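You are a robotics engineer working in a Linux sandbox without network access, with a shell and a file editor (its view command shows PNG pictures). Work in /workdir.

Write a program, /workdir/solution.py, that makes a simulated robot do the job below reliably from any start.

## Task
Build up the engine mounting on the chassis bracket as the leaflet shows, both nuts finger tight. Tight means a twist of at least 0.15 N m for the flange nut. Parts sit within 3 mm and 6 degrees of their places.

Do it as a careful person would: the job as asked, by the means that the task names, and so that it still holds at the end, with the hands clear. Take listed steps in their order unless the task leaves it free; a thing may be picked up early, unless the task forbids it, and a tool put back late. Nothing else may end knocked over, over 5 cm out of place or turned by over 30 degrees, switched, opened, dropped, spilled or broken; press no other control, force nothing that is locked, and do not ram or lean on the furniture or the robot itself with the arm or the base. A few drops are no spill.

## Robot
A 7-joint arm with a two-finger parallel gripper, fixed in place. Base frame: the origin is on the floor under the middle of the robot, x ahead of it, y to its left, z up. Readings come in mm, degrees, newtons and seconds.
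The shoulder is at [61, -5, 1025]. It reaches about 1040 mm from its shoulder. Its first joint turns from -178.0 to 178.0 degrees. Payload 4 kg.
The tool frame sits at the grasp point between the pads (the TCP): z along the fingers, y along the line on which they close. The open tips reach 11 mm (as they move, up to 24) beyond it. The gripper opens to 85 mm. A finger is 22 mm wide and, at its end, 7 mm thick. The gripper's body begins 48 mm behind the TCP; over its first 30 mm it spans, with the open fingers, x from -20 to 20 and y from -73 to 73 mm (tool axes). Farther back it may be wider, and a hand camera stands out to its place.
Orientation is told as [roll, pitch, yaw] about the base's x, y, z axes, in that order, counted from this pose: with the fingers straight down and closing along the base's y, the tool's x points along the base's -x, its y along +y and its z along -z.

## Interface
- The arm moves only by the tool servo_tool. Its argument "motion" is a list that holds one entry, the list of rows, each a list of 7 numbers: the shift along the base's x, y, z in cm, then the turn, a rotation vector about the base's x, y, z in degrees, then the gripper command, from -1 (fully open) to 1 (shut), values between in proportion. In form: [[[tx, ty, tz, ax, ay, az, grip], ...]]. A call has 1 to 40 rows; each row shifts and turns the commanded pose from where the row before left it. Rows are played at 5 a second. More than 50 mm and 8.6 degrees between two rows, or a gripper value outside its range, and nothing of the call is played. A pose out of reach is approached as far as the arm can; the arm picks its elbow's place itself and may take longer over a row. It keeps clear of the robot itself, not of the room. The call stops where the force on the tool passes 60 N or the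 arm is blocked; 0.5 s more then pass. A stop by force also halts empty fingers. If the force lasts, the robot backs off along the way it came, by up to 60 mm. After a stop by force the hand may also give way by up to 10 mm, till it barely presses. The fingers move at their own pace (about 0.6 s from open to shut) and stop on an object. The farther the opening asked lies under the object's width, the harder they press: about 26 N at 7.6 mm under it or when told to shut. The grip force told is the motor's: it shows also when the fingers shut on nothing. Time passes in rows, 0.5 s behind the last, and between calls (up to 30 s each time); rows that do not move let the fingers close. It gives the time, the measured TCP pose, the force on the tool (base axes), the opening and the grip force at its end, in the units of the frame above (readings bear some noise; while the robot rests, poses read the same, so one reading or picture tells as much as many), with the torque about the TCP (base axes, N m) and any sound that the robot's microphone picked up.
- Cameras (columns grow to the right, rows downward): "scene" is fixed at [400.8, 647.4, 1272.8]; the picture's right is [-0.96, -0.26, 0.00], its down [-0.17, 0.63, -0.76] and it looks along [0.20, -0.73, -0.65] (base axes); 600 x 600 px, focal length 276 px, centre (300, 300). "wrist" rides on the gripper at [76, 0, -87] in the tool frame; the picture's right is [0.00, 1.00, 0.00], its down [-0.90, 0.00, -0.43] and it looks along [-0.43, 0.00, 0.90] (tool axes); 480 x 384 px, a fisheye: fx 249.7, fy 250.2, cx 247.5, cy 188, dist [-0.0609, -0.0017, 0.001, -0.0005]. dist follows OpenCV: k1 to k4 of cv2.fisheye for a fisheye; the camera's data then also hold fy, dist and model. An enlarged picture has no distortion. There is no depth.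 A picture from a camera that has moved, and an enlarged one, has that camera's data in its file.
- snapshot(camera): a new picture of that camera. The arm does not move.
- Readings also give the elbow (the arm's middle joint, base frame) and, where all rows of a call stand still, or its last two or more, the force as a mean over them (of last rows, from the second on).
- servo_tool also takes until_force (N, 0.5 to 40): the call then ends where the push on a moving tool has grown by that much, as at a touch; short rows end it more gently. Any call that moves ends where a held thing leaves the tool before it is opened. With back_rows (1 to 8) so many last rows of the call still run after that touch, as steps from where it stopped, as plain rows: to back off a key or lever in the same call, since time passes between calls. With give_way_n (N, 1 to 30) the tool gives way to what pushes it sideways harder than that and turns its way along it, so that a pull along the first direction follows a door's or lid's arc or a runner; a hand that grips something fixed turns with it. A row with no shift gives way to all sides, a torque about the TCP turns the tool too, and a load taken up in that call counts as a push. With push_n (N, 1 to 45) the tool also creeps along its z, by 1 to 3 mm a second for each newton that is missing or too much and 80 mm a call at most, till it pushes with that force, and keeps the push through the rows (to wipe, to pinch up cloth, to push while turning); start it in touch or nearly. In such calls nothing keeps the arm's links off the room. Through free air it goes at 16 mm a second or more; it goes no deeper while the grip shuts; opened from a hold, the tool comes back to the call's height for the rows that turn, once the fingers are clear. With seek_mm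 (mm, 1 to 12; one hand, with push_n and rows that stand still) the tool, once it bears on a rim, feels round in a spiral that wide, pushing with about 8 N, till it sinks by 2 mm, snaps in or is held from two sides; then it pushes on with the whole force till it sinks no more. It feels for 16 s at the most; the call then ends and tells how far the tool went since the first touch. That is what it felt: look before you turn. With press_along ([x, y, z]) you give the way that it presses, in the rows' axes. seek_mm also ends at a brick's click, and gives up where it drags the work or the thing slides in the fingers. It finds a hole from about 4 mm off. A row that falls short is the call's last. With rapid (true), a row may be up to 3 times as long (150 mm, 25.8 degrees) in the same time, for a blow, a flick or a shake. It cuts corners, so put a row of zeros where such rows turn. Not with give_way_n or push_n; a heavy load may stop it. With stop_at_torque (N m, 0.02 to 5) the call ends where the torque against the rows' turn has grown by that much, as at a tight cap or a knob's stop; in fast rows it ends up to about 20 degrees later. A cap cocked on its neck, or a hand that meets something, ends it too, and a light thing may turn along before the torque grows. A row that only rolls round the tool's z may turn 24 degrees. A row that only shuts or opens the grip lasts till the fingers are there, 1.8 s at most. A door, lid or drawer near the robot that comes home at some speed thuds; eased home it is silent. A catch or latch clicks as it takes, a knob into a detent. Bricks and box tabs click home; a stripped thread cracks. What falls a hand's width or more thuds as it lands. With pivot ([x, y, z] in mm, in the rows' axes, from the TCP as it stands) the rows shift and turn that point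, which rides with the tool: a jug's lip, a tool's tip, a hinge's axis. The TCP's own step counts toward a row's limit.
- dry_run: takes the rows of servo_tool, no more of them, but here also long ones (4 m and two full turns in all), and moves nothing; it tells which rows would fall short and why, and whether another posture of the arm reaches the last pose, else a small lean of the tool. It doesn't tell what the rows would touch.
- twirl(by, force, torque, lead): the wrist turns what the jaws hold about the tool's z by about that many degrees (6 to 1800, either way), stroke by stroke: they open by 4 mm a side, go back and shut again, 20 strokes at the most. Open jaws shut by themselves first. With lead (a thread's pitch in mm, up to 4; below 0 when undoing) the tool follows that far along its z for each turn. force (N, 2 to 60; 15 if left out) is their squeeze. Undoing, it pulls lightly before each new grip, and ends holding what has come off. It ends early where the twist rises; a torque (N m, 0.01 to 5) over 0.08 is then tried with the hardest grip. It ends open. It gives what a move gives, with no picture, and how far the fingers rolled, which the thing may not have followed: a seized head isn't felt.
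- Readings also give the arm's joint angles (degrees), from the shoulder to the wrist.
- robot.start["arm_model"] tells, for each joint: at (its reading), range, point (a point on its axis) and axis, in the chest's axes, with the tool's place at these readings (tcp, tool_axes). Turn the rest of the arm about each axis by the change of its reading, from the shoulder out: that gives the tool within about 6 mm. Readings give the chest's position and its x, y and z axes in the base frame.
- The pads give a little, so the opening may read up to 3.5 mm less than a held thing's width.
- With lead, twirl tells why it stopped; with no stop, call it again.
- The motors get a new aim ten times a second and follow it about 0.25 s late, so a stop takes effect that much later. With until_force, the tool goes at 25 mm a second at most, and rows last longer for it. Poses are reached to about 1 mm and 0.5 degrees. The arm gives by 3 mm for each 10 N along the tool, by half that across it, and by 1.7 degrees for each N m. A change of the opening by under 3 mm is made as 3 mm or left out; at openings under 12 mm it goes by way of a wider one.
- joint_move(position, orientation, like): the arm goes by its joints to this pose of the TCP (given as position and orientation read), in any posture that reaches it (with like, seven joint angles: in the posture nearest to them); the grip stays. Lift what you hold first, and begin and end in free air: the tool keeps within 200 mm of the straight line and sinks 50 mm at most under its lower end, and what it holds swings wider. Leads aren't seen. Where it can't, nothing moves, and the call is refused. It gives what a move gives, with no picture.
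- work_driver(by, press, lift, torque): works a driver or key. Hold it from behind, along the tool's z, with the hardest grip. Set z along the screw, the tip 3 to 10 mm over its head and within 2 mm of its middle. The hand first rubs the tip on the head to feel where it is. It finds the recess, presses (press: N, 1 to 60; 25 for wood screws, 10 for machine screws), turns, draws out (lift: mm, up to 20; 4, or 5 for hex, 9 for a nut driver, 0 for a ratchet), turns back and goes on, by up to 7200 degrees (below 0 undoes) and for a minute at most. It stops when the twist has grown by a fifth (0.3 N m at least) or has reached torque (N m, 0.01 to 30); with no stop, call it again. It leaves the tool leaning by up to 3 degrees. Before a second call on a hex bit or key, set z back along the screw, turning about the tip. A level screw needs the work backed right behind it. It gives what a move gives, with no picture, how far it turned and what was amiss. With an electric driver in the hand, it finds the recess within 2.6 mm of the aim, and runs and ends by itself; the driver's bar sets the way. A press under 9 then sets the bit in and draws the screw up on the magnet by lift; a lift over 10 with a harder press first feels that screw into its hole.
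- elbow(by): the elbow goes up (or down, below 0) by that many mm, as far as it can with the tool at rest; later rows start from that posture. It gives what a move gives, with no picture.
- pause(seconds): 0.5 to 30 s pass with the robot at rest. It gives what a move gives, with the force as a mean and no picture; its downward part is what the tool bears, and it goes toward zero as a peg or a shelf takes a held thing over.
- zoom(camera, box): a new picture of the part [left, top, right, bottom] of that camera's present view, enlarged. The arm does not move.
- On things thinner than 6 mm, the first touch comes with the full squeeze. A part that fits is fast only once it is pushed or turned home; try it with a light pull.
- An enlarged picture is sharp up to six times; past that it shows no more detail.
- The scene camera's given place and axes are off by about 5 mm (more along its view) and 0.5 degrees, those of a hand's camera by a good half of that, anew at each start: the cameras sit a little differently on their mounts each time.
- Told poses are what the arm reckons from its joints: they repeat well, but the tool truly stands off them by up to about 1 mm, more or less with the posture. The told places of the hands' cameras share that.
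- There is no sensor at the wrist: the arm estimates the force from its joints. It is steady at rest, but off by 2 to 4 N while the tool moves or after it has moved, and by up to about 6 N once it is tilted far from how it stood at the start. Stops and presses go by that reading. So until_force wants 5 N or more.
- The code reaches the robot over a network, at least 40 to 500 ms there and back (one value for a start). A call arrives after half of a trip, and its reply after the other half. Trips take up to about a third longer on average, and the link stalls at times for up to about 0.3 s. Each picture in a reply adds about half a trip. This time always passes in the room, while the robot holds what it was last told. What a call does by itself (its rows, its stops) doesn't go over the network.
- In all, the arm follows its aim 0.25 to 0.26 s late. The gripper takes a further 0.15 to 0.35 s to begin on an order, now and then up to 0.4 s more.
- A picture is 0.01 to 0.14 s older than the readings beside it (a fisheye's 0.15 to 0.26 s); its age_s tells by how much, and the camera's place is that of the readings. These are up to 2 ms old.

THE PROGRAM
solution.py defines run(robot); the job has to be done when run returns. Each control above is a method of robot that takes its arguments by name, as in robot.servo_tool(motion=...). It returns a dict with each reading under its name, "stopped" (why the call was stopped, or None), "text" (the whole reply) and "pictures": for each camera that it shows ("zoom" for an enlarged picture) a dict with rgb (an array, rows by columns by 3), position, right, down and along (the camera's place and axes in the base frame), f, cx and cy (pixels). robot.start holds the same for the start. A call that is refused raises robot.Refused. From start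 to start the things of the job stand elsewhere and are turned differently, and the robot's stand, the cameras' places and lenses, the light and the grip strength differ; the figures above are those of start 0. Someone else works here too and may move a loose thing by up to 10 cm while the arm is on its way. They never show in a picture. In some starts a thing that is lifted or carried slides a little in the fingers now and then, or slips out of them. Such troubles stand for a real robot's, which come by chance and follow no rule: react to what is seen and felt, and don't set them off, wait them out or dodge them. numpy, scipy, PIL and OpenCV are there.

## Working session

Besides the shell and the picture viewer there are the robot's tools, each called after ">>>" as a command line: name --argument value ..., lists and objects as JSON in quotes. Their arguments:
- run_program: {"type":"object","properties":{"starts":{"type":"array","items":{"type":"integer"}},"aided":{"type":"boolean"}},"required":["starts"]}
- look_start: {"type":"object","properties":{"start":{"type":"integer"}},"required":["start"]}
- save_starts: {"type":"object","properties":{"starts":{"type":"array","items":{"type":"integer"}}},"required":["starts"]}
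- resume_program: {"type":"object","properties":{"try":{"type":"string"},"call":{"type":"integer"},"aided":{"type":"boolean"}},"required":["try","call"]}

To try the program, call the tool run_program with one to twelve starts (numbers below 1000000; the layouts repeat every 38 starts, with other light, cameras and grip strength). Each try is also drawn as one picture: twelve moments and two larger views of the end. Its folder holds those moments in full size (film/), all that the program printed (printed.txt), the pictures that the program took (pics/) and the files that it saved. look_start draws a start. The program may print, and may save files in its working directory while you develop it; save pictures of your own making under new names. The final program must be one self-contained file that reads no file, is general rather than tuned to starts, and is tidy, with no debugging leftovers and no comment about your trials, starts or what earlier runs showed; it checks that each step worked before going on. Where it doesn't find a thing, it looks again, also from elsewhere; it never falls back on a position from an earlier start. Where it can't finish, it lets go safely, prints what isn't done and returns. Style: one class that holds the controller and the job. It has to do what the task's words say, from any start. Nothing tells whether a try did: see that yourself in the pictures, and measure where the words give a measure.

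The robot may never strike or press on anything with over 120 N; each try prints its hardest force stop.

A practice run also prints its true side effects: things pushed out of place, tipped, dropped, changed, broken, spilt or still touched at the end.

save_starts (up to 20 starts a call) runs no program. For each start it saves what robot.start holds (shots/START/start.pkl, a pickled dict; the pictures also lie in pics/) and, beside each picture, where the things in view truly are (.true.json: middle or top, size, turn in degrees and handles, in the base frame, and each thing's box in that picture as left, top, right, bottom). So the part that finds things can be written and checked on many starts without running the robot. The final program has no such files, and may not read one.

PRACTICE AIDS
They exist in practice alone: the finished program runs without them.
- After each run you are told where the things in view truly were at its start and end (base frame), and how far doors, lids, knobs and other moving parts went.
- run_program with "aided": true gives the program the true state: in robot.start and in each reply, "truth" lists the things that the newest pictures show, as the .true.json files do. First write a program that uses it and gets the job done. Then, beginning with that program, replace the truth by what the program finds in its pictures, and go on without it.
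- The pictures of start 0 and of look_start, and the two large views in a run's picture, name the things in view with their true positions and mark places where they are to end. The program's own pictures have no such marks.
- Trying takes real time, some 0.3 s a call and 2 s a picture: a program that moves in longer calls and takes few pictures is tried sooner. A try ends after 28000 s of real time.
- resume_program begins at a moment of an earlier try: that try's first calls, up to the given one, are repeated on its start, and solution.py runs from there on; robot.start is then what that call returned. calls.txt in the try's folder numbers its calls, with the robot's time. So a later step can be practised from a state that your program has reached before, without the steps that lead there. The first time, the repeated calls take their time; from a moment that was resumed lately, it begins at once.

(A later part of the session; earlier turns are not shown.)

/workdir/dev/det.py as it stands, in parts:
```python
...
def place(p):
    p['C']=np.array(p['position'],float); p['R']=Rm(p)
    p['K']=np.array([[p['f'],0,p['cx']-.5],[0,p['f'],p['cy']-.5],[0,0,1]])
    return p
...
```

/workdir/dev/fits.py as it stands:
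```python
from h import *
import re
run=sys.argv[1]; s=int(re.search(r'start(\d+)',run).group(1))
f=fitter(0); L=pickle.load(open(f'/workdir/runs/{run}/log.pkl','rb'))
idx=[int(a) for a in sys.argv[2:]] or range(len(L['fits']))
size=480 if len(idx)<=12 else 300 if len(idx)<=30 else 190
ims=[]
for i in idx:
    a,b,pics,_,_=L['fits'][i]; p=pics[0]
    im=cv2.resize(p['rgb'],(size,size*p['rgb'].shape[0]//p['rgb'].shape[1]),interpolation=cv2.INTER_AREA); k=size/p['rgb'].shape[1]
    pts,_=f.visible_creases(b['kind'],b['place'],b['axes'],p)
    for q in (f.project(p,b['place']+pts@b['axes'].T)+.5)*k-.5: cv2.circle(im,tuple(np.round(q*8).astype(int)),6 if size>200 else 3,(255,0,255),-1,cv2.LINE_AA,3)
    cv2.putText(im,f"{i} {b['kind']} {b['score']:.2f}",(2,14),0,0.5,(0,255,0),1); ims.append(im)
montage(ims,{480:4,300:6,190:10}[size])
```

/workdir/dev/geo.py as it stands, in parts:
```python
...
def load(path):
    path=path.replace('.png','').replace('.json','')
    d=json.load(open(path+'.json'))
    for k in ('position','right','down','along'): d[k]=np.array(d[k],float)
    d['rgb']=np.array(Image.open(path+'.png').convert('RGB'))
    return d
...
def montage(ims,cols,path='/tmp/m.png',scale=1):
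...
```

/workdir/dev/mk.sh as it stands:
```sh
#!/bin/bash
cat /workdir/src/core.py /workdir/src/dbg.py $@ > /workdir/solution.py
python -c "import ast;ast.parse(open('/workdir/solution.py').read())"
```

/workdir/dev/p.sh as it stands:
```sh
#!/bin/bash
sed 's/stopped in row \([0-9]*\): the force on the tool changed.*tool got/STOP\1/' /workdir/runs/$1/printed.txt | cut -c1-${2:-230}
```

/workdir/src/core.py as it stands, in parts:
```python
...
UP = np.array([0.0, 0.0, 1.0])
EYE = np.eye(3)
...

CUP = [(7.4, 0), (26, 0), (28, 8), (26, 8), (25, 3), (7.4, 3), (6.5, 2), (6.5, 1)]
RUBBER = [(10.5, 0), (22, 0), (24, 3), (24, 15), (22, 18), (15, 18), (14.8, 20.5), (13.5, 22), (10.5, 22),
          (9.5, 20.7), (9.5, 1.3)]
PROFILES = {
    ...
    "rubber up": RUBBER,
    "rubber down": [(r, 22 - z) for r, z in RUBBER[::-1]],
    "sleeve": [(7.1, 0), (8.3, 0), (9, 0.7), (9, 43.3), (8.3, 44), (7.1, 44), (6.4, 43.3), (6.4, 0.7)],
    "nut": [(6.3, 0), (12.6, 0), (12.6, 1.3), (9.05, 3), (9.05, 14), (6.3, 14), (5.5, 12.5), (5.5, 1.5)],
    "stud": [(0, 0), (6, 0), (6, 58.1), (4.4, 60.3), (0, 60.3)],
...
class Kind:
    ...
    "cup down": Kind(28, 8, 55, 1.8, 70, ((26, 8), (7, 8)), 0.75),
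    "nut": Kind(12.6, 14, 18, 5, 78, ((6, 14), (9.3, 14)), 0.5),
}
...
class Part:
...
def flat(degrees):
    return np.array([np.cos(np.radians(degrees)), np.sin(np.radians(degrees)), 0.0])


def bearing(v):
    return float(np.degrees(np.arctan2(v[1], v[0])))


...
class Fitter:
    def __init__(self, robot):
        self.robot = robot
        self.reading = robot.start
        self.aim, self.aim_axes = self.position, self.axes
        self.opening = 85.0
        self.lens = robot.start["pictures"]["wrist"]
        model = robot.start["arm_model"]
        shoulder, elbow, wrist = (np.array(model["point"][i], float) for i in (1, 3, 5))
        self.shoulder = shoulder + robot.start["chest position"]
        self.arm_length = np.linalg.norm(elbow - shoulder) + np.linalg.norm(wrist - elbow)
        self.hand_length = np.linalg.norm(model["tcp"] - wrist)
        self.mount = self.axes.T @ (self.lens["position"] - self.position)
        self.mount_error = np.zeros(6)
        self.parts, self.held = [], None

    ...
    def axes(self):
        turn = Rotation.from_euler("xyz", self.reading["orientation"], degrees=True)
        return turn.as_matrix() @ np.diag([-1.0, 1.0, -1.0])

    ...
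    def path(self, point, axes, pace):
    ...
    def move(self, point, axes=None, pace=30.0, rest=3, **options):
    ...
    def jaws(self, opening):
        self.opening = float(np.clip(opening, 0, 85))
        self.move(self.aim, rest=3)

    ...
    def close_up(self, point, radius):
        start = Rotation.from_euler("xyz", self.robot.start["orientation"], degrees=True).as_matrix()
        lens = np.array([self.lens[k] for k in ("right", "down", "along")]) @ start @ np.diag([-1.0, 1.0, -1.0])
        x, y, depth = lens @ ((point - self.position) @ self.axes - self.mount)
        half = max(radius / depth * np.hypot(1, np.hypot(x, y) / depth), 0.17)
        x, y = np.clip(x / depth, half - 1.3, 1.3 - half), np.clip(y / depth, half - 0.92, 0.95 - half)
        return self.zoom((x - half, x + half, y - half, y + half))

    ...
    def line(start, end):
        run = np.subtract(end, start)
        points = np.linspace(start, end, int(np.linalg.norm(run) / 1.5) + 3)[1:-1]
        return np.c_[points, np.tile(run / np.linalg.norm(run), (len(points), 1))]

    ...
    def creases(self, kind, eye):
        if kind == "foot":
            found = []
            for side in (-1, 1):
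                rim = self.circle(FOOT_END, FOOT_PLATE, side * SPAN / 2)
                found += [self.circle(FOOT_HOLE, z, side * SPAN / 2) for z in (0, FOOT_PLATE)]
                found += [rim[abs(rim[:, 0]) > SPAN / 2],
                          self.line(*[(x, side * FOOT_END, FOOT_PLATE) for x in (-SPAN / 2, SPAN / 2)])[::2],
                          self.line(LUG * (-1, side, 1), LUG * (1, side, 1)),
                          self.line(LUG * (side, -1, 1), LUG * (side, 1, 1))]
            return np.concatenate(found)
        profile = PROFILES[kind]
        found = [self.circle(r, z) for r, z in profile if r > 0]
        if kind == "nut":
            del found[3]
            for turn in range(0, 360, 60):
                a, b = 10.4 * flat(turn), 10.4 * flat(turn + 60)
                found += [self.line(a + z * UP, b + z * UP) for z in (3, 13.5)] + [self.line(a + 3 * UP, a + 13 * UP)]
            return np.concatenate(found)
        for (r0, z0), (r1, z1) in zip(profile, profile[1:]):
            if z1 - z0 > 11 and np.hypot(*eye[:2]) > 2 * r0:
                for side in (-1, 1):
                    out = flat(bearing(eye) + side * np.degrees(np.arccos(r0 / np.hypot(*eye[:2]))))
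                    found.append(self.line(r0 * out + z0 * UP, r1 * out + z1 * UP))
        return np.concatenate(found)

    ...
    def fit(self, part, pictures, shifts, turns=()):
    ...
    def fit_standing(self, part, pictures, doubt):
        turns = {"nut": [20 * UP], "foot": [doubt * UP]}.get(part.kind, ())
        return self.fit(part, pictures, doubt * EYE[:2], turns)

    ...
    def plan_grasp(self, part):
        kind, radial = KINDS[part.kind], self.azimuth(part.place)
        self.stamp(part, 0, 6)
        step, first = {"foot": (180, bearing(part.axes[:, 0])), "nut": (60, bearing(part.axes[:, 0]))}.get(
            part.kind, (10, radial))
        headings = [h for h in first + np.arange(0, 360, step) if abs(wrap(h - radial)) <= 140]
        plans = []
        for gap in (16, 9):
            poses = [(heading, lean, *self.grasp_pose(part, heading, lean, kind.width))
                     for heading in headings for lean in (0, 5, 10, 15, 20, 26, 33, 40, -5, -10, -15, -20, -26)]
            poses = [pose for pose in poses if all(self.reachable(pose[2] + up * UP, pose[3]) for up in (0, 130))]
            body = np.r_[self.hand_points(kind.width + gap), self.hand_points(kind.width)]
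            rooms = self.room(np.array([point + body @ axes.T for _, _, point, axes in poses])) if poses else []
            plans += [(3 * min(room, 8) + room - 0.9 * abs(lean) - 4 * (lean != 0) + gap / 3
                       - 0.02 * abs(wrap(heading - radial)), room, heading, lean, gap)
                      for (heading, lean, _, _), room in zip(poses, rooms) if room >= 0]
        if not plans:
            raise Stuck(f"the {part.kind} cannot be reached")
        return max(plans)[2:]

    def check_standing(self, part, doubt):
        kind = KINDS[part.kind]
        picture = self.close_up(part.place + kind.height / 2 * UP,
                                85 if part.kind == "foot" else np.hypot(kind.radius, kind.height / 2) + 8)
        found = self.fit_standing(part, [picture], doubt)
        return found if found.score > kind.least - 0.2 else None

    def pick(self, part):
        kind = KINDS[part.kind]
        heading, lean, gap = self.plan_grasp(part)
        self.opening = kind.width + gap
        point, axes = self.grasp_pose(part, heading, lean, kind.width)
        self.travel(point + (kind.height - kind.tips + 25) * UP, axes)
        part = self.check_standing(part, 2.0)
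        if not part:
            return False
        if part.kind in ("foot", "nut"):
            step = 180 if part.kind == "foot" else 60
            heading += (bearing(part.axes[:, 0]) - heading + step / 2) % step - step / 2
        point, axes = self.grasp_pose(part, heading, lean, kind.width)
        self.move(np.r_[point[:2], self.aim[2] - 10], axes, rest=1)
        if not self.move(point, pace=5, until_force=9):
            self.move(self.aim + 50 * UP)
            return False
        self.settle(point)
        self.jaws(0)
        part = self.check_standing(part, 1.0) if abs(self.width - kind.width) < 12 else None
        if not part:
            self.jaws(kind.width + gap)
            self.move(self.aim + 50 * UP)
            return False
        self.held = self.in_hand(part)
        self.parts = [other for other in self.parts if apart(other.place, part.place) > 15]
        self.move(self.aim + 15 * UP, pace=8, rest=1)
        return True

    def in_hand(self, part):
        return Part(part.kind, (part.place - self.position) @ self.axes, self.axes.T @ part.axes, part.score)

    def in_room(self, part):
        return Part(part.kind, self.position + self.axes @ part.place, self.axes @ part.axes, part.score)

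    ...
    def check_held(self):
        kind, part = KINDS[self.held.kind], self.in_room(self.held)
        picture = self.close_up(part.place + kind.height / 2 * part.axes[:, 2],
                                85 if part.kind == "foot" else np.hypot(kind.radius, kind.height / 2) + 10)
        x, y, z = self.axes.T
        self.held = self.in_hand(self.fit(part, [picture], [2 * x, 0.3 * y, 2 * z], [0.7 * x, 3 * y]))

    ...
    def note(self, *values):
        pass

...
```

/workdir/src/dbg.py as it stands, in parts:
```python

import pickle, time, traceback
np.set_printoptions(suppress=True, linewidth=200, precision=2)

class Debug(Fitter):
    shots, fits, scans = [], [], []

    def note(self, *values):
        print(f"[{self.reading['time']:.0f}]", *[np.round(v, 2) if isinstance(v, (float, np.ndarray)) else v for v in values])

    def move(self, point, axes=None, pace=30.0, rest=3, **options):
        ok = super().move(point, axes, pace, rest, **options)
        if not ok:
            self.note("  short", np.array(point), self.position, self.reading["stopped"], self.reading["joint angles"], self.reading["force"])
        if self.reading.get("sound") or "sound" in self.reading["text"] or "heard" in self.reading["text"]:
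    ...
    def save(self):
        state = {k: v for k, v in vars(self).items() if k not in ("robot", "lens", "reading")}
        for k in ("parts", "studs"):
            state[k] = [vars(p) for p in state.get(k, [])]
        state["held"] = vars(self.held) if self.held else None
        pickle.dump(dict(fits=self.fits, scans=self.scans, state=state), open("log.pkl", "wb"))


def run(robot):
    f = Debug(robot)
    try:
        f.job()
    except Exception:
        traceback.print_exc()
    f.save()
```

```bash
cd /workdir && python - <<'EOF'
import re
s=open('src/core.py').read()
def rep(a,b,n=1):
    global s
    assert s.count(a)>=1,a
    s=s.replace(a,b) if n==0 else s.replace(a,b,n)
rep('''CUP = [(7.4, 0), (26, 0), (28, 8), (26, 8), (25, 3), (7.4, 3), (6.5, 2), (6.5, 1)]
RUBBER = [(10.5, 0), (22, 0), (24, 3), (24, 15), (22, 18), (15, 18), (14.8, 20.5), (13.5, 22), (10.5, 22),
          (9.5, 20.7), (9.5, 1.3)]''','''CUP = [(7.3, 0), (26, 0), (28, 8), (26, 8), (24.7, 3), (7.3, 3), (6.5, 2.2), (6.5, 0.8)]
RUBBER = [(10.5, 0), (22, 0), (24, 3.3), (24, 15), (22, 18), (14.6, 18), (14.6, 20.3), (13.5, 21.7), (10.5, 21.7),
          (9.5, 20.6), (9.5, 1.2)]''')
rep('[(r, 22 - z) for r, z in RUBBER[::-1]]','[(r, 21.7 - z) for r, z in RUBBER[::-1]]')
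rep('''    "nut": [(6.3, 0), (12.6, 0), (12.6, 1.3), (9.05, 3), (9.05, 14), (6.3, 14), (5.5, 12.5), (5.5, 1.5)],''',
'''    "nut": [(6.3, 0), (12.5, 0), (12.5, 1.3), (11, 3), (9.6, 3), (9.6, 13), (9.05, 14), (6.3, 14), (5.4, 12.8), (5.4, 1.2)],''')
rep('''            del found[3]
            for turn in range(0, 360, 60):
                a, b = 10.4 * flat(turn), 10.4 * flat(turn + 60)
                found += [self.line(a + z * UP, b + z * UP) for z in (3, 13.5)] + [self.line(a + 3 * UP, a + 13 * UP)]
            return np.concatenate(found)
''','''            return np.concatenate(found[:4] + found[6:])
''')
rep('''"nut": Kind(12.6, 14, 18, 5, 78''','''"nut": Kind(12.5, 14, 22, 5, 78''')
rep('''turns = {"nut": [20 * UP], "foot": [doubt * UP]}.get(part.kind, ())''','''turns = [doubt * UP] if part.kind == "foot" else ()''')
rep('''        step, first = {"foot": (180, bearing(part.axes[:, 0])), "nut": (60, bearing(part.axes[:, 0]))}.get(
            part.kind, (10, radial))''','''        step, first = (180, bearing(part.axes[:, 0])) if part.kind == "foot" else (10, radial)''')
rep('''        if part.kind in ("foot", "nut"):
            step = 180 if part.kind == "foot" else 60
            heading += (bearing(part.axes[:, 0]) - heading + step / 2) % step - step / 2
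''','''        if part.kind == "foot":
            heading += (bearing(part.axes[:, 0]) - heading + 90) % 180 - 90
''')
rep('''        self.jaws(0)
        part = self.check_standing(part, 1.0) if abs(self.width - kind.width) < 12 else None
''','''        soft = part.kind.startswith("rubber")
        self.jaws(kind.width - 2.5 if soft else 0)
        if soft:
            part.axes = (EYE + (self.width / kind.width - 1) * np.outer(self.axes[:, 1], self.axes[:, 1])) @ part.axes
        part = self.check_standing(part, 1.0) if abs(self.width - kind.width) < 5 else None
''')
rep('''        x, y, z = self.axes.T
        self.held = self.in_hand(self.fit(part, [picture], [2 * x, 0.3 * y, 2 * z], [0.7 * x, 3 * y]))''',
'''        x, y, _ = self.axes.T
        ray = part.place + kind.height * part.axes[:, 2] - picture["eye"]
        ray /= np.linalg.norm(ray)
        self.held = self.in_hand(self.fit(part, [picture], [2 * np.cross(ray, y), 0.3 * y, 1.5 * ray], [0.7 * x, 3 * y]))''')
open('src/core.py','w').write(s)

s=open('src/dbg.py').read()
rep('''class Debug(Fitter):
    shots, fits, scans = [], [], []
''','''class Counted:
    def __init__(self, robot):
        self.inner, self.start, self.Refused, self.calls = robot, robot.start, robot.Refused, 0

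    def __getattr__(self, name):
        method = getattr(self.inner, name)

        def call(**k):
            self.calls += 1
            return method(**k)
        return call


class Debug(Fitter):
    shots, fits, scans, states = [], [], [], {}

    def snapshot_state(self, label):
        state = {k: copy.deepcopy(v) for k, v in vars(self).items() if k not in ("robot", "reading", "relief", "parts", "studs", "held")}
        state["lens"] = {k: (v[..., :0] if k == "rgb" else v) for k, v in self.lens.items()}
        state["relief"] = cv2.imencode(".png", np.clip(self.relief, 0, 255).astype(np.uint8))[1].tobytes()
        for k in ("parts", "studs"):
            state[k] = [copy.deepcopy(vars(p)) for p in getattr(self, k)]
        state["held"] = copy.deepcopy(vars(self.held)) if self.held else None
        self.states[self.robot.calls] = state
        self.note("STATE", self.robot.calls, label)

    def put_on(self, number):
        self.snapshot_state("before put_on " + self.held.kind)
        r = super().put_on(number)
        self.snapshot_state("after put_on")
        return r
''')
rep("import pickle, time, traceback","import pickle, time, traceback, copy, base64")
rep('''        state = {k: v for k, v in vars(self).items() if k not in ("robot", "lens", "reading")}''','''        pickle.dump(self.states, open("states.pkl", "wb"))
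        state = {k: v for k, v in vars(self).items() if k not in ("robot", "lens", "reading")}''')
rep("f = Debug(robot)","f = Debug(Counted(robot))")
open('src/dbg.py','w').write(s)

s=open('src/core.py').read()
rep('''        start = Rotation.from_euler("xyz", self.robot.start["orientation"], degrees=True).as_matrix()
        lens = np.array([self.lens[k] for k in ("right", "down", "along")]) @ start @ np.diag([-1.0, 1.0, -1.0])
        x, y, depth = lens @ ((point - self.position) @ self.axes - self.mount)''','''        x, y, depth = self.mount_axes @ ((point - self.position) @ self.axes - self.mount)''')
rep('''        self.mount_error = np.zeros(6)
''','''        self.mount_axes = np.array([self.lens[k] for k in ("right", "down", "along")]) @ self.axes
        self.mount_error = np.zeros(6)
''')
open('src/core.py','w').write(s)
EOF
dev/mk.sh && echo ok
```

```text
ok
```

>>> run_program --starts '[2]'

```text
start 2: the program ran to its end; ended at 672 s after 469 calls; force stops 0; side effects: em nut0 is still touched; picture: runs/013_start2/film.png
truly, at the start (base frame, mm): 
truly, at the end (base frame, mm): cup washer middle [585.0, -137.0, 752.0], turned -177.0 degrees; rubber cushion middle [585.0, -253.0, 762.0], turned 9.0 degrees; cup washer middle [584.0, -253.0, 794.0], turned -106.0 degrees; cup washer middle [585.0, -254.0, 752.0], turned 115.0 degrees; rubber cushion middle [585.0, -137.0, 762.0], turned -59.0 degrees; rubber cushion middle [585.0, -138.0, 784.0], turned 88.0 degrees; cup washer middle [585.0, -138.0, 794.0], turned -125.0 degrees; engine arm middle [586.0, -196.0, 795.0], turned -90.0 degrees; flange nut middle [585.0, -253.0, 814.0], turned 145.0 degrees; flange nut middle [515.0, -421.0, 727.0], turned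 71.0 degrees; chassis bracket middle [585.0, -195.0, 764.0], turned -90.0 degrees; rusty mount middle [500.0, -542.0, 789.0], turned 0.0 degrees; leaflet middle [880.0, -280.0, 853.0], turned -90.0 degrees; tile chip middle [733.0, -495.0, 723.0], turned -131.0 degrees
  fit48 stud 0.56 shift [ 0.09 -0.15 -0.  ] turn [0. 0. 0.] w 53.0
[558]   fit49 cup down 0.91 shift [ 0.52 -0.19 -0.45] turn [-0.33  0.13  0.  ] w 53.0
[569]   short [ 584.7  -253.71  806.16] [ 584.3 -252.9  812.4] stopped in row 11: the force on the tool changed by as much as was asked; the commanded pose now lies on the row's line, as far along as the tool got [-15.6, 50.3, 20.1, 75.1, -18.7, 57.5, -51.1] [-0.4, 0.5, 1.1]
[569] gap 1.05 [-0.4, 0.5, 1.1] stopped in row 11: the force on the tool changed by as much as was asked; the commanded pose now lies on the row's line, as far along as the tool got
[570]   jaws 64.0 64.3 0.3 [-0.6, 0.7, 2.4]
[572]   fit50 cup down 0.75 shift [ 0.17  0.88 -0.42] turn [0. 0. 0.] w 64.3
[572] STATE 390 after put_on
[580] detect cup_down(-247,68)0.96 nut(-228,-69)0.53
[580] plan cup down [ 652.62 -439.05  719.96] reach 734 twist -30 (10, 16)
[588]   fit51 cup down 0.91 shift [ 0.18 -0.38  0.03] turn [0. 0. 0.] w 71.1
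[598]   jaws 0 54.7 41.0 [0.4, 2.3, 1.5]
[598]   fit52 cup down 0.89 shift [ 1.14 -0.67  0.2 ] turn [0. 0. 0.] w 54.7
[600] STATE 411 before put_on cup down
[606]   fit53 stud 0.81 shift [ 0.04 -0.04  0.01] turn [0. 0. 0.] w 54.7
[606]   fit54 cup down 0.89 shift [-0.65 -0.18  0.14] turn [-0.01  0.09 -0.  ] w 54.7
[616] gap -0.05 [-2.6, 2.1, 8.2] None
[618]   jaws 65.7 65.6 0.1 [-0.9, 1.3, 0.5]
[620]   fit55 cup down 0.81 shift [ 0.65  0.16 -0.28] turn [0. 0. 0.] w 65.6
[620] STATE 424 after put_on
[627] detect nut(244,29)0.63 nut(-228,-69)0.62
[633] detect nut(-228,-69)0.77
[641] detect nut(243,29)0.79
[641] plan nut [613.71  51.14 719.96] reach 557 twist 0 (0, 16)
[648]   fit56 nut 0.73 shift [ 0.22 -0.19  0.  ] turn [0. 0. 0.] w 38.4
[656]   jaws 0 22.1 41.2 [-0.2, 1.1, 1.1]
[656]   fit57 nut 0.65 shift [-0.06 -0.54  0.  ] turn [0. 0. 0.] w 22.1
[657] STATE 459 before put_on nut
[664]   fit58 stud 0.41 shift [-0.46  0.01  0.  ] turn [0. 0. 0.] w 22.1
[664]   fit59 nut 0.72 shift [ 0.01 -0.31 -0.1 ] turn [-0.45 -0.09  0.  ] w 22.1
[672]   short [ 582.96 -251.58  827.54] [ 584.5 -252.5  835.7] stopped in row 6: the force on the tool changed by as much as was asked; the commanded pose now lies on the row's line, as far along as the tool got [-13.2, 48.9, 24.8, 74.5, -21.6, 60.5, -49.2] [1.1, -0.1, 2.3]
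[672] gap 2.51 [1.1, -0.1, 2.3] stopped in row 6: the force on the tool changed by as much as was asked; the commanded pose now lies on the row's line, as far along as the tool got
[672] STATE 469 after put_on
```

```bash
cd /workdir && cat > dev/res.py <<'EOF'
"""res.py RUN CALL experiment.py : solution.py that restores the state and runs experiment(f)"""
import sys,pickle,base64,zlib
run,call,exp=sys.argv[1],int(sys.argv[2]),sys.argv[3]
st=pickle.load(open(f'/workdir/runs/{run}/states.pkl','rb'))[call]
b=base64.b64encode(zlib.compress(pickle.dumps(st))).decode()
src=open('/workdir/src/core.py').read()+open('/workdir/src/dbg.py').read()+'\n\n'+open(exp).read()+f'''

STATE = "{b}"


def run(robot):
    import zlib
    st = pickle.loads(zlib.decompress(base64.b64decode(STATE)))
    f = Debug.__new__(Debug)
    vars(f).update(st)
    f.robot, f.reading = Counted(robot), robot.start
    f.robot.calls = {call}
    f.relief = cv2.imdecode(np.frombuffer(st["relief"], np.uint8), 0).astype(np.float32)
    f.parts, f.studs = [Part(**p) for p in st["parts"]], [Part(**p) for p in st["studs"]]
    f.held = Part(**st["held"]) if st["held"] else None
    try:
        experiment(f)
    except Exception:
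        traceback.print_exc()
    f.save()
'''
open('/workdir/solution.py','w').write(src)
EOF
mkdir -p exp && cat > exp/nut1.py <<'EOF'
def experiment(f):
    r = f.robot
    def show(tag):
        nut = f.in_room(f.held)
        print(tag, "z", round(nut.place[2] - f.level, 2), f.position, f.reading["force"], f.reading["ft_torque"], f.width, f.reading["joint angles"][6], "|", f.reading["text"][:420].replace("\n", " "))
    show("start")
    for i in range(4):
        f.reading = r.twirl(by=720, lead=1.75, torque=0.3, force=15)
        show("twirl")
        f.close_up(np.r_[f.studs[0].place[:2], f.level + 90], 35)
        print({k: v for k, v in f.reading.items() if k not in ("text", "pictures")})
        if f.reading["stopped"]:
            break
    f.aim, f.aim_axes, f.opening = f.position, f.axes, 40
    f.jaws(45)
    f.move(f.aim + 30 * UP)
    f.close_up(np.r_[f.studs[0].place[:2], f.level + 80], 35)
EOF
python dev/res.py 013_start2 469 exp/nut1.py; dev/p.sh 013_start2 200 | grep -v "detect\|STATE" | sed -n 1,110p
```

```text
[8] bracket 715.4 0.7 90.0 [ 584.27 -192.32]
[64] level 719.96 [-0.9  -1.38 -3.95 -0.27  0.17 -0.05] ([585.4, -252.9, 748.0], 0.65) ([584.9, -136.8, 748.0], 0.72)
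[87] plan cup up [ 452.4  -354.4   719.96] reach 525 twist 30 (-5, 9)
[96]   fit0 cup up 0.9 shift [ 0.16 -0.05 -0.01] turn [0. 0. 0.] w 65.3
[104]   jaws 0 55.8 41.2 [-0.5, 1.9, 1.6]
[104]   fit1 cup up 0.87 shift [ 0.29 -0.02 -0.02] turn [0. 0. 0.] w 55.8
[112]   fit2 stud 0.91 shift [-0.47  0.33  0.04] turn [0. 0. 0.] w 55.8
[112]   fit3 cup up 0.89 shift [-0.22 -0.2   0.12] turn [ 0.04 -0.06 -0.  ] w 55.8
[125]   short [ 584.46 -252.11  767.39] [ 585.2 -251.6  770.2] STOP26 [-20.9, 54.9, 14.1, 73.1, -18.9, 56.7, -49.5] [0.0, 1.9, 0.4]
[125] gap -0.1 [0.0, 1.9, 0.4] STOP26
[126]   jaws 66.8 67.3 0.0 [0.2, 1.8, 0.1]
[129]   fit4 cup up 0.73 shift [ 0.38 -0.15 -0.32] turn [0. 0. 0.] w 67.3
[136] plan cup up [ 726.34 -235.14  719.96] reach 705 twist -20 (5, 16)
[145]   fit5 cup up 0.92 shift [0.35 0.14 0.03] turn [0. 0. 0.] w 72.4
[152]   jaws 0 55.8 40.7 [0.4, 0.8, 1.0]
[152]   fit6 cup up 0.87 shift [-0.15  0.01 -0.01] turn [0. 0. 0.] w 55.8
[157]   fit7 stud 0.93 shift [-0.18 -0.27 -0.02] turn [0. 0. 0.] w 55.8
[157]   fit8 cup up 0.91 shift [ 0.05 -0.5   0.18] turn [-0.18 -0.13 -0.  ] w 55.8
[165]   short [ 584.64 -137.33  766.58] [ 585.3 -137.2  771.4] STOP25 [-0.2, 49.5, 19.9, 87.5, -13.9, 44.3, -66.7] [-1.7, 2.1, 1.1]
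[165] gap -0.18 [-1.7, 2.1, 1.1] STOP25
[167]   jaws 66.8 67.7 0.0 [-1.5, 2.0, 0.9]
[170]   fit9 cup up 0.77 shift [-0.12 -0.35 -0.26] turn [0. 0. 0.] w 67.7
[177] plan sleeve [ 677.3  -107.73  719.96] reach 626 twist 0 (0, 16)
[184]   fit10 sleeve 0.87 shift [ 0.05 -0.41  0.  ] turn [0. 0. 0.] w 34.3
[193]   jaws 0 18.0 40.8 [0.1, 0.8, 0.8]
[193]   fit11 sleeve 0.82 shift [ 0.16 -0.36  0.  ] turn [0. 0. 0.] w 18.0
[199]   fit12 stud 0.88 shift [ 0.3  -0.36 -0.  ] turn [0. 0. 0.] w 18.0
[199]   fit13 sleeve 0.86 shift [ 0.21 -0.66 -0.05] turn [0.28 0.16 0.  ] w 18.0
[211]   short [ 584.   -253.17  794.47] [ 584.6 -252.5  799.2] STOP24 [-15.6, 51.6, 19.8, 75.1, -18.4, 56.5, -51.3] [0.0, 2.4, 0.4]
[211] gap -0.45 [0.0, 2.4, 0.4] STOP24
[213]   jaws 29.0 28.9 0.0 [0.2, 2.3, 0.3]
[215]   fit14 sleeve 0.66 shift [-1.37  0.51  4.04] turn [0. 0. 0.] w 28.9
[222] plan sleeve [ 629.92 -323.71  719.96] reach 653 twist 0 (-5, 16)
[230]   fit15 sleeve 0.83 shift [-0.28  0.18  0.03] turn [0. 0. 0.] w 33.7
[239]   jaws 0 17.7 40.9 [-0.8, 0.8, -0.7]
[239]   fit16 sleeve 0.73 shift [ 0.01  0.   -0.  ] turn [0. 0. 0.] w 17.7
[246]   fit17 stud 0.86 shift [ 0.    0.07 -0.  ] turn [0. 0. 0.] w 17.7
[246]   fit18 sleeve 0.89 shift [ 0.22 -0.38  0.13] turn [0.07 0.36 0.  ] w 17.7
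[258]   short [ 584.98 -138.59  795.07] [ 585.3 -138.9  800. ] STOP24 [-9.0, 47.9, 15.8, 82.9, -20.8, 54.1, -57.2] [-1.4, 1.0, 1.3]
[258] gap -0.14 [-1.4, 1.0, 1.3] STOP24
[260]   jaws 28.7 28.6 0.1 [-0.9, 0.8, 0.9]
[262]   fit19 sleeve 0.68 shift [-1.21 -0.72  3.57] turn [0. 0. 0.] w 28.6
[270] plan rubber up [710.6  -13.4  719.96] reach 651 twist 20 (0, 16)
[277]   fit20 rubber up 0.88 shift [-0.14 -0.26  0.  ] turn [0. 0. 0.] w 64.3
[288]   jaws 45.5 46.2 3.3 [0.6, 2.4, 0.4]
[288]   fit21 rubber up 0.57 shift [ 0.24 -0.19  0.  ] turn [ 0.  0. -0.] w 46.2
[297]   fit22 stud 0.51 shift [-0.22  0.48 -0.  ] turn [0. 0. 0.] w 46.2
[297]   fit23 rubber up 0.77 shift [ 0.42 -0.06 -0.95] turn [-0.23 -0.17 -0.  ] w 46.2
[309]   short [ 584.2  -252.67  773.91] [ 584.6 -251.5  779.7] STOP24 [-15.7, 52.8, 19.1, 76.7, -19.0, 53.0, -50.9] [0.1, 1.1, 2.4]
[309] gap 0.35 [0.1, 1.1, 2.4] STOP24
[310]   jaws 58.3 58.8 0.0 [0.9, 0.9, 1.5]
[313]   fit24 rubber up 0.61 shift [-0.12 -0.34 -1.36] turn [0. 0. 0.] w 58.8
[320] plan rubber up [ 732.2  -372.71  719.96] reach 766 twist -20 (15, 16)
[327]   fit25 rubber up 0.89 shift [-0.05 -0.11 -0.01] turn [0. 0. 0.] w 63.9
[335]   short [ 728.12 -367.6   750.57] [ 728.3 -368.4  750.6] stopped in row 4: the held thing left the tool; the commanded pose is now the measured one [-22.8, 70.4, 13.1, 41.7, -8.2, 54.6, -18.8] [
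[335]   jaws 45.5 46.9 3.7 [1.3, 2.0, 0.0]
[335]   fit26 rubber up 0.9 shift [-0.16 -0.19 -0.04] turn [-0. -0.  0.] w 46.9
[341]   fit27 stud 0.94 shift [0.17 0.02 0.05] turn [0. 0. 0.] w 46.9
[341]   fit28 rubber up 0.85 shift [-0.12 -0.24  0.27] turn [-0.02 -0.55  0.  ] w 46.9
[353]   short [ 584.34 -130.82  776.94] [ 584.6 -130.7  781.1] STOP24 [12.1, 50.3, 29.7, 89.9, -10.5, 42.2, -74.7] [0.2, 1.3, 2.3]
[353] gap -0.73 [0.2, 1.3, 2.3] STOP24
[354]   jaws 58.9 59.5 0.0 [0.8, 1.0, 1.6]
[357]   fit29 rubber up 0.68 shift [ 1.96  0.23 -4.18] turn [0. 0. 0.] w 59.5
[364] plan foot [ 481.2  -201.94  719.96] reach 465 twist -63 (15, 16)
[374]   fit30 foot 0.89 shift [ 0.13 -0.5   0.04] turn [-0.02  0.    0.07] w 28.6
[381]   jaws 0 11.9 40.9 [0.7, 1.0, 1.4]
[381]   fit31 foot 0.87 shift [ 0.15 -0.85  0.04] turn [ 0.03  0.   -0.13] w 11.9
[388]   fit32 foot 0.93 shift [-0.33  0.27  0.69] turn [-0.26 -0.27  0.  ] w 11.9
[394]   short [ 584.61 -188.22  818.62] [ 585.5 -189.   822.7] STOP18 [5.7, 47.0, 30.3, 86.6, -9.5, 46.5, -68.5] [1.2, 2.3, -2.2]
[394] gap -0.92 [1.2, 2.3, -2.2] STOP18
[396]   jaws 22.9 22.8 0.1 [0.7, 1.1, -1.0]
[397]   fit33 foot 0.82 shift [ 0.59 -0.78  0.7 ] turn [0. 0. 0.] w 22.8
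[405] plan rubber down [450.78  15.11 719.96] reach 391 twist -140 (5, 16)
[416]   fit34 rubber down 0.77 shift [-0.25  0.07 -0.02] turn [0. 0. 0.] w 64.3
[424]   jaws 45.5 46.9 4.3 [0.8, 1.1, 0.2]
[424]   fit35 rubber down 0.58 shift [-0.29 -0.76 -0.03] turn [-0.  0.  0.] w 46.9
[430]   fit36 stud 0.6 shift [ 0.21 -0.27  0.02] turn [0. 0. 0.] w 46.9
[430]   fit37 rubber down 0.73 shift [0.13 0.06 0.16] turn [ 1.66 -0.3   0.  ] w 46.9
[439]   short [ 584.8  -249.97  798.6 ] [ 585.3 -250.8  803.3] STOP17 [-14.9, 50.5, 15.1, 75.8, -7.8, 54.2, -61.1] [0.9, 0.6, 1.8]
[439] gap -0.75 [0.9, 0.6, 1.8] STOP17
[440]   jaws 58.9 59.2 0.1 [1.5, 0.2, 1.1]
[442]   fit38 rubber down 0.68 shift [ 0.18 -0.41 -0.16] turn [0. 0. 0.] w 59.2
[449] plan rubber down [ 442.49 -426.65  719.96] reach 569 twist -80 (5, 16)
[458]   fit39 rubber down 0.7 shift [ 0.56 -0.7   0.05] turn [0. 0. 0.] w 64.3
[469]   jaws 45.5 46.2 3.5 [-1.1, 1.2, 1.5]
[469]   fit40 rubber down 0.37 shift [-0.18 -0.8  -0.02] turn [-0.  0.  0.] w 46.2
[471]   jaws 64 64.3 0.0 [-1.1, 1.1, 1.5]
[480] plan rubber down [ 443.25 -427.18  719.96] reach 570 twist 140 (0, 9)
[491]   fit41 rubber down 0.71 shift [-0.76 -0.37 -0.  ] turn [0. 0. 0.] w 57.1
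[502]   jaws 45.5 46.9 4.6 [-0.2, 1.6, 1.1]
[502]   fit42 rubber down 0.5 shift [-0.41  0.16 -0.  ] turn [ 0.  0. -0.] w 46.9
[512]   fit43 stud 0.59 shift [-0.2   0.07  0.  ] turn [0. 0. 0.] w 46.9
[512]   fit44 rubber down 0.76 shift [-0.01  0.51  0.55] turn [-1.11 -0.4   0.  ] w 46.9
[520] gap -0.94 [-1.5, 3.0, 8.5] None
[522]   jaws 58.9 59.5 0.0 [1.0, 2.2, 1.0]
[525]   fit45 rubber down 0.62 shift [0.41 0.21 0.51] turn [0. 0. 0.] w 59.5
[533] plan cup down [539.99  66.39 719.96] reach 485 twist -70 (0, 16)
[542]   fit46 cup down 0.96 shift [ 0.04 -0.39 -0.  ] turn [0. 0. 0.] w 71.7
[551]   jaws 0 53.0 40.7 [-1.4, 2.6, 2.1]
[551]   fit47 cup down 0.94 shift [-0.13 -0.35  0.  ] turn [0. 0. 0.] w 53.0
[558]   fit48 stud 0.56 shift [ 0.09 -0.15 -0.  ] turn [0. 0. 0.] w 53.0
[558]   fit49 cup down 0.91 shift [ 0.52 -0.19 -0.45] turn [-0.33  0.13  0.  ] w 53.0
[569]   short [ 584.7  -253.71  806.16] [ 584.3 -252.9  812.4] STOP11 [-15.6, 50.3, 20.1, 75.1, -18.7, 57.5, -51.1] [-0.4, 0.5, 1.1]
[569] gap 1.05 [-0.4, 0.5, 1.1] STOP11
[570]   jaws 64.0 64.3 0.3 [-0.6, 0.7, 2.4]
[572]   fit50 cup down 0.75 shift [ 0.17  0.88 -0.42] turn [0. 0. 0.] w 64.3
[580] plan cup down [ 652.62 -439.05  719.96] reach 734 twist -30 (10, 16)
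[588]   fit51 cup down 0.91 shift [ 0.18 -0.38  0.03] turn [0. 0. 0.] w 71.1
[598]   jaws 0 54.7 41.0 [0.4, 2.3, 1.5]
[598]   fit52 cup down 0.89 shift [ 1.14 -0.67  0.2 ] turn [0. 0. 0.] w 54.7
```

>>> resume_program --try "013_start2" --call 469

```text
start 2: the program ran to its end; ended at 831 s after 9 calls; force stops 0; side effects: none; picture: runs/014_start2/film.png
truly, at the start (base frame, mm): 
truly, at the end (base frame, mm): cup washer middle [585.0, -137.0, 752.0], turned -177.0 degrees; rubber cushion middle [585.0, -254.0, 762.0], turned 9.0 degrees; rubber cushion middle [585.0, -254.0, 784.0], turned -30.0 degrees; cup washer middle [584.0, -254.0, 794.0], turned -106.0 degrees; cup washer middle [585.0, -254.0, 752.0], turned 115.0 degrees; rubber cushion middle [585.0, -137.0, 762.0], turned -59.0 degrees; rubber cushion middle [585.0, -138.0, 784.0], turned 88.0 degrees; cup washer middle [585.0, -138.0, 794.0], turned -125.0 degrees; engine arm middle [586.0, -196.0, 795.0], turned -90.0 degrees; flange nut middle [585.0, -253.0, 805.0], turned 123.0 degrees; flange nut middle [515.0, -421.0, 727.0], turned 71.0 degrees; chassis bracket middle [585.0, -195.0, 764.0], turned -90.0 degrees; tile chip middle [620.0, -47.0, 724.0], turned -48.0 degrees; pebble middle [653.0, -12.0, 724.0], turned -103.0 degrees; rusty mount middle [500.0, -542.0, 789.0], turned 0.0 degrees; leaflet middle [880.0, -280.0, 853.0], turned -90.0 degrees
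252.5, 832.2], 'orientation': [-1.0, -0.4, 90.0], 'force': [0.2, 1.6, 1.3], 'mean force': [0.2, 1.62, 1.25], 'ft_torque': [-0.3, -0.16, 0.11], 'gripper_width': 32.3, 'grip_force': 0.0, 'joint angles': [-15.7, 48.5, 20.3, 74.8, -18.6, 59.2, -50.9], 'elbow': [363.2, -90.9, 1302.0], 'chest position': [0.1, -0.1, 1024.7], 'chest axes': [[1.0, 0.0, 0.0], [0.0, 1.0, 0.0], [0.0, 0.0, 1.0]], 'fingers rolled': 720.0, 'strokes': 6}
twirl z 79.23 [ 584.4 -252.4  828.1] [1.0, 2.2, -0.4] [-0.29, 0.17, -0.12] 32.6 -51.1 | time: 787.6 position: [584.4, -252.4, 828.1] orientation: [-1.6, -0.9, 89.7] force: [1.0, 2.2, -0.4] mean force: [1.11, 2.15, -0.43] ft_torque: [-0.29, 0.17, -0.12] gripper_width: 32.6 grip_force: 0.1 joint angles: [-16.7, 48.5, 18.8, 75.5, -18.4, 57.9, -51.1] elbow: [361.1, -96.8, 1302.2] chest position: [0.1, -0.1, 1024.7] chest axes: [[1.0, 0.0, 0.0], [0.0, 1.0, 0.0], [0.0, 0.0, 1.0]] fingers rolled: 720.0 strokes
{'stopped': None, 'time': 787.6, 'position': [584.4, -252.4, 828.1], 'orientation': [-1.6, -0.9, 89.7], 'force': [1.0, 2.2, -0.4], 'mean force': [1.11, 2.15, -0.43], 'ft_torque': [-0.29, 0.17, -0.12], 'gripper_width': 32.6, 'grip_force': 0.1, 'joint angles': [-16.7, 48.5, 18.8, 75.5, -18.4, 57.9, -51.1], 'elbow': [361.1, -96.8, 1302.2], 'chest position': [0.1, -0.1, 1024.7], 'chest axes': [[1.0, 0.0, 0.0], [0.0, 1.0, 0.0], [0.0, 0.0, 1.0]], 'fingers rolled': 720.0, 'strokes': 6}
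twirl z 78.52 [ 584.7 -252.9  827.4] [0.7, 1.9, -0.8] [-0.37, -0.08, -0.09] 32.0 2.9 | time: 827.1 position: [584.7, -252.9, 827.4] orientation: [-1.2, 1.1, 153.7] force: [0.7, 1.9, -0.8] mean force: [0.87, 1.89, -0.82] ft_torque: [-0.37, -0.08, -0.09] gripper_width: 32.0 grip_force: 0.0 joint angles: [-25.0, 47.9, 2.9, 75.0, -4.0, 56.2, 2.9] elbow: [341.0, -136.9, 1306.8] chest position: [0.1, -0.1, 1024.7] chest axes: [[1.0, 0.0, 0.0], [0.0, 1.0, 0.0], [0.0, 0.0, 1.0]] fingers rolled: 348.0 strokes: 
{'stopped': 'the twist at the wrist rose to the torque asked for', 'time': 827.1, 'position': [584.7, -252.9, 827.4], 'orientation': [-1.2, 1.1, 153.7], 'force': [0.7, 1.9, -0.8], 'mean force': [0.87, 1.89, -0.82], 'ft_torque': [-0.37, -0.08, -0.09], 'gripper_width': 32.0, 'grip_force': 0.0, 'joint angles': [-25.0, 47.9, 2.9, 75.0, -4.0, 56.2, 2.9], 'elbow': [341.0, -136.9, 1306.8], 'chest position': [0.1, -0.1, 1024.7], 'chest axes': [[1.0, 0.0, 0.0], [0.0, 1.0, 0.0], [0.0, 0.0, 1.0]], 'fingers rolled': 348.0, 'strokes': 5}
[829]   jaws 45 45.2 0.0 [0.8, 1.9, -0.8]
```

```bash
cd /workdir && cut -c1-200 runs/014_start2/printed.txt; grep -o "stopped': [^,]*\|'fingers rolled.*" runs/014_start2/printed.txt; ls runs/014_start2/pics
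```

```text
start z 86.71 [ 584.6 -252.7  835.6] [1.1, -0.1, 2.3] [0.06, 0.04, -0.05] 22.1 -49.2 | time: 672.1 position: [584.6, -252.7, 835.6] orientation: [-0.7, 0.1, 89.9] force: [1.1, -0.1, 2.3] ft_torque: [0
twirl z 83.31 [ 584.3 -252.5  832.2] [0.2, 1.6, 1.3] [-0.3, -0.16, 0.11] 32.3 -50.9 | time: 729.8 position: [584.3, -252.5, 832.2] orientation: [-1.0, -0.4, 90.0] force: [0.2, 1.6, 1.3] mean force: [0
{'stopped': None, 'time': 729.8, 'position': [584.3, -252.5, 832.2], 'orientation': [-1.0, -0.4, 90.0], 'force': [0.2, 1.6, 1.3], 'mean force': [0.2, 1.62, 1.25], 'ft_torque': [-0.3, -0.16, 0.11], 'gr
twirl z 79.23 [ 584.4 -252.4  828.1] [1.0, 2.2, -0.4] [-0.29, 0.17, -0.12] 32.6 -51.1 | time: 787.6 position: [584.4, -252.4, 828.1] orientation: [-1.6, -0.9, 89.7] force: [1.0, 2.2, -0.4] mean force:
{'stopped': None, 'time': 787.6, 'position': [584.4, -252.4, 828.1], 'orientation': [-1.6, -0.9, 89.7], 'force': [1.0, 2.2, -0.4], 'mean force': [1.11, 2.15, -0.43], 'ft_torque': [-0.29, 0.17, -0.12],
twirl z 78.52 [ 584.7 -252.9  827.4] [0.7, 1.9, -0.8] [-0.37, -0.08, -0.09] 32.0 2.9 | time: 827.1 position: [584.7, -252.9, 827.4] orientation: [-1.2, 1.1, 153.7] force: [0.7, 1.9, -0.8] mean force: 
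{'stopped': 'the twist at the wrist rose to the torque asked for', 'time': 827.1, 'position': [584.7, -252.9, 827.4], 'orientation': [-1.2, 1.1, 153.7], 'force': [0.7, 1.9, -0.8], 'mean force': [0.87,
[829]   jaws 45 45.2 0.0 [0.8, 1.9, -0.8]
stopped': None
'fingers rolled': 720.0, 'strokes': 6}
stopped': None
'fingers rolled': 720.0, 'strokes': 6}
stopped': 'the twist at the wrist rose to the torque asked for'
'fingers rolled': 348.0, 'strokes': 5}
517_zoom.json
517_zoom.png
520_zoom.json
520_zoom.png
522_zoom.json
522_zoom.png
526_zoom.json
526_zoom.png
```

View /workdir/runs/014_start2/film.png

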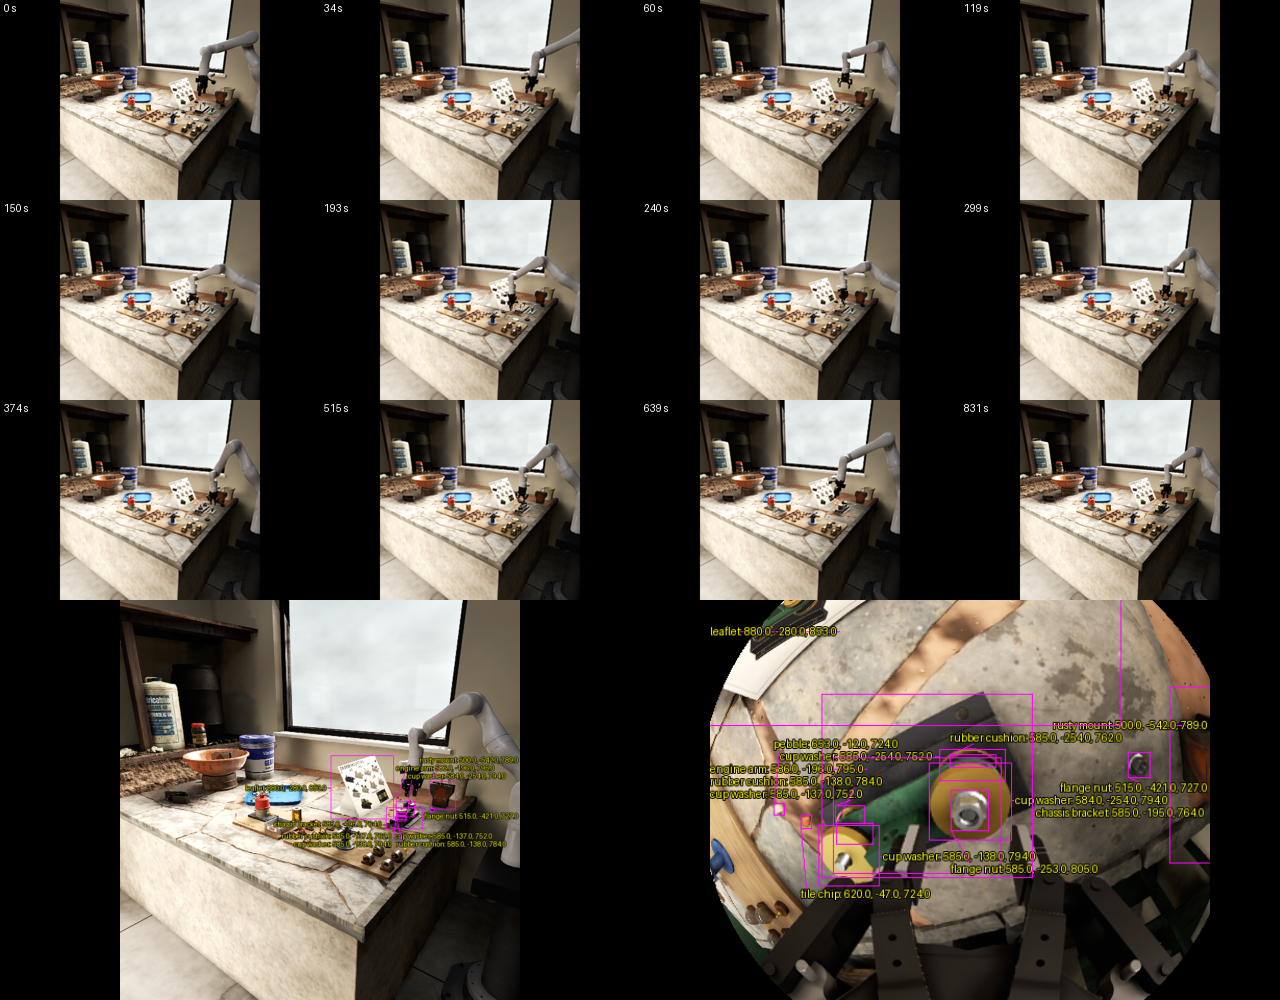

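```bash
cd /workdir && python - <<'EOF'
import sys; sys.path.insert(0,'dev')
from h import *
import glob
ims=[cv2.imread(p)[...,::-1].copy() for p in sorted(glob.glob('runs/014_start2/pics/*.png'))]
montage(ims,4,scale=0.8)
EOF
cd dev && cp /tmp/m.png /tmp/m1.png && python fits.py 013_start2 20 21 23 24 29 35 37 39 40 42 56 59
```

```text
(no output)
```

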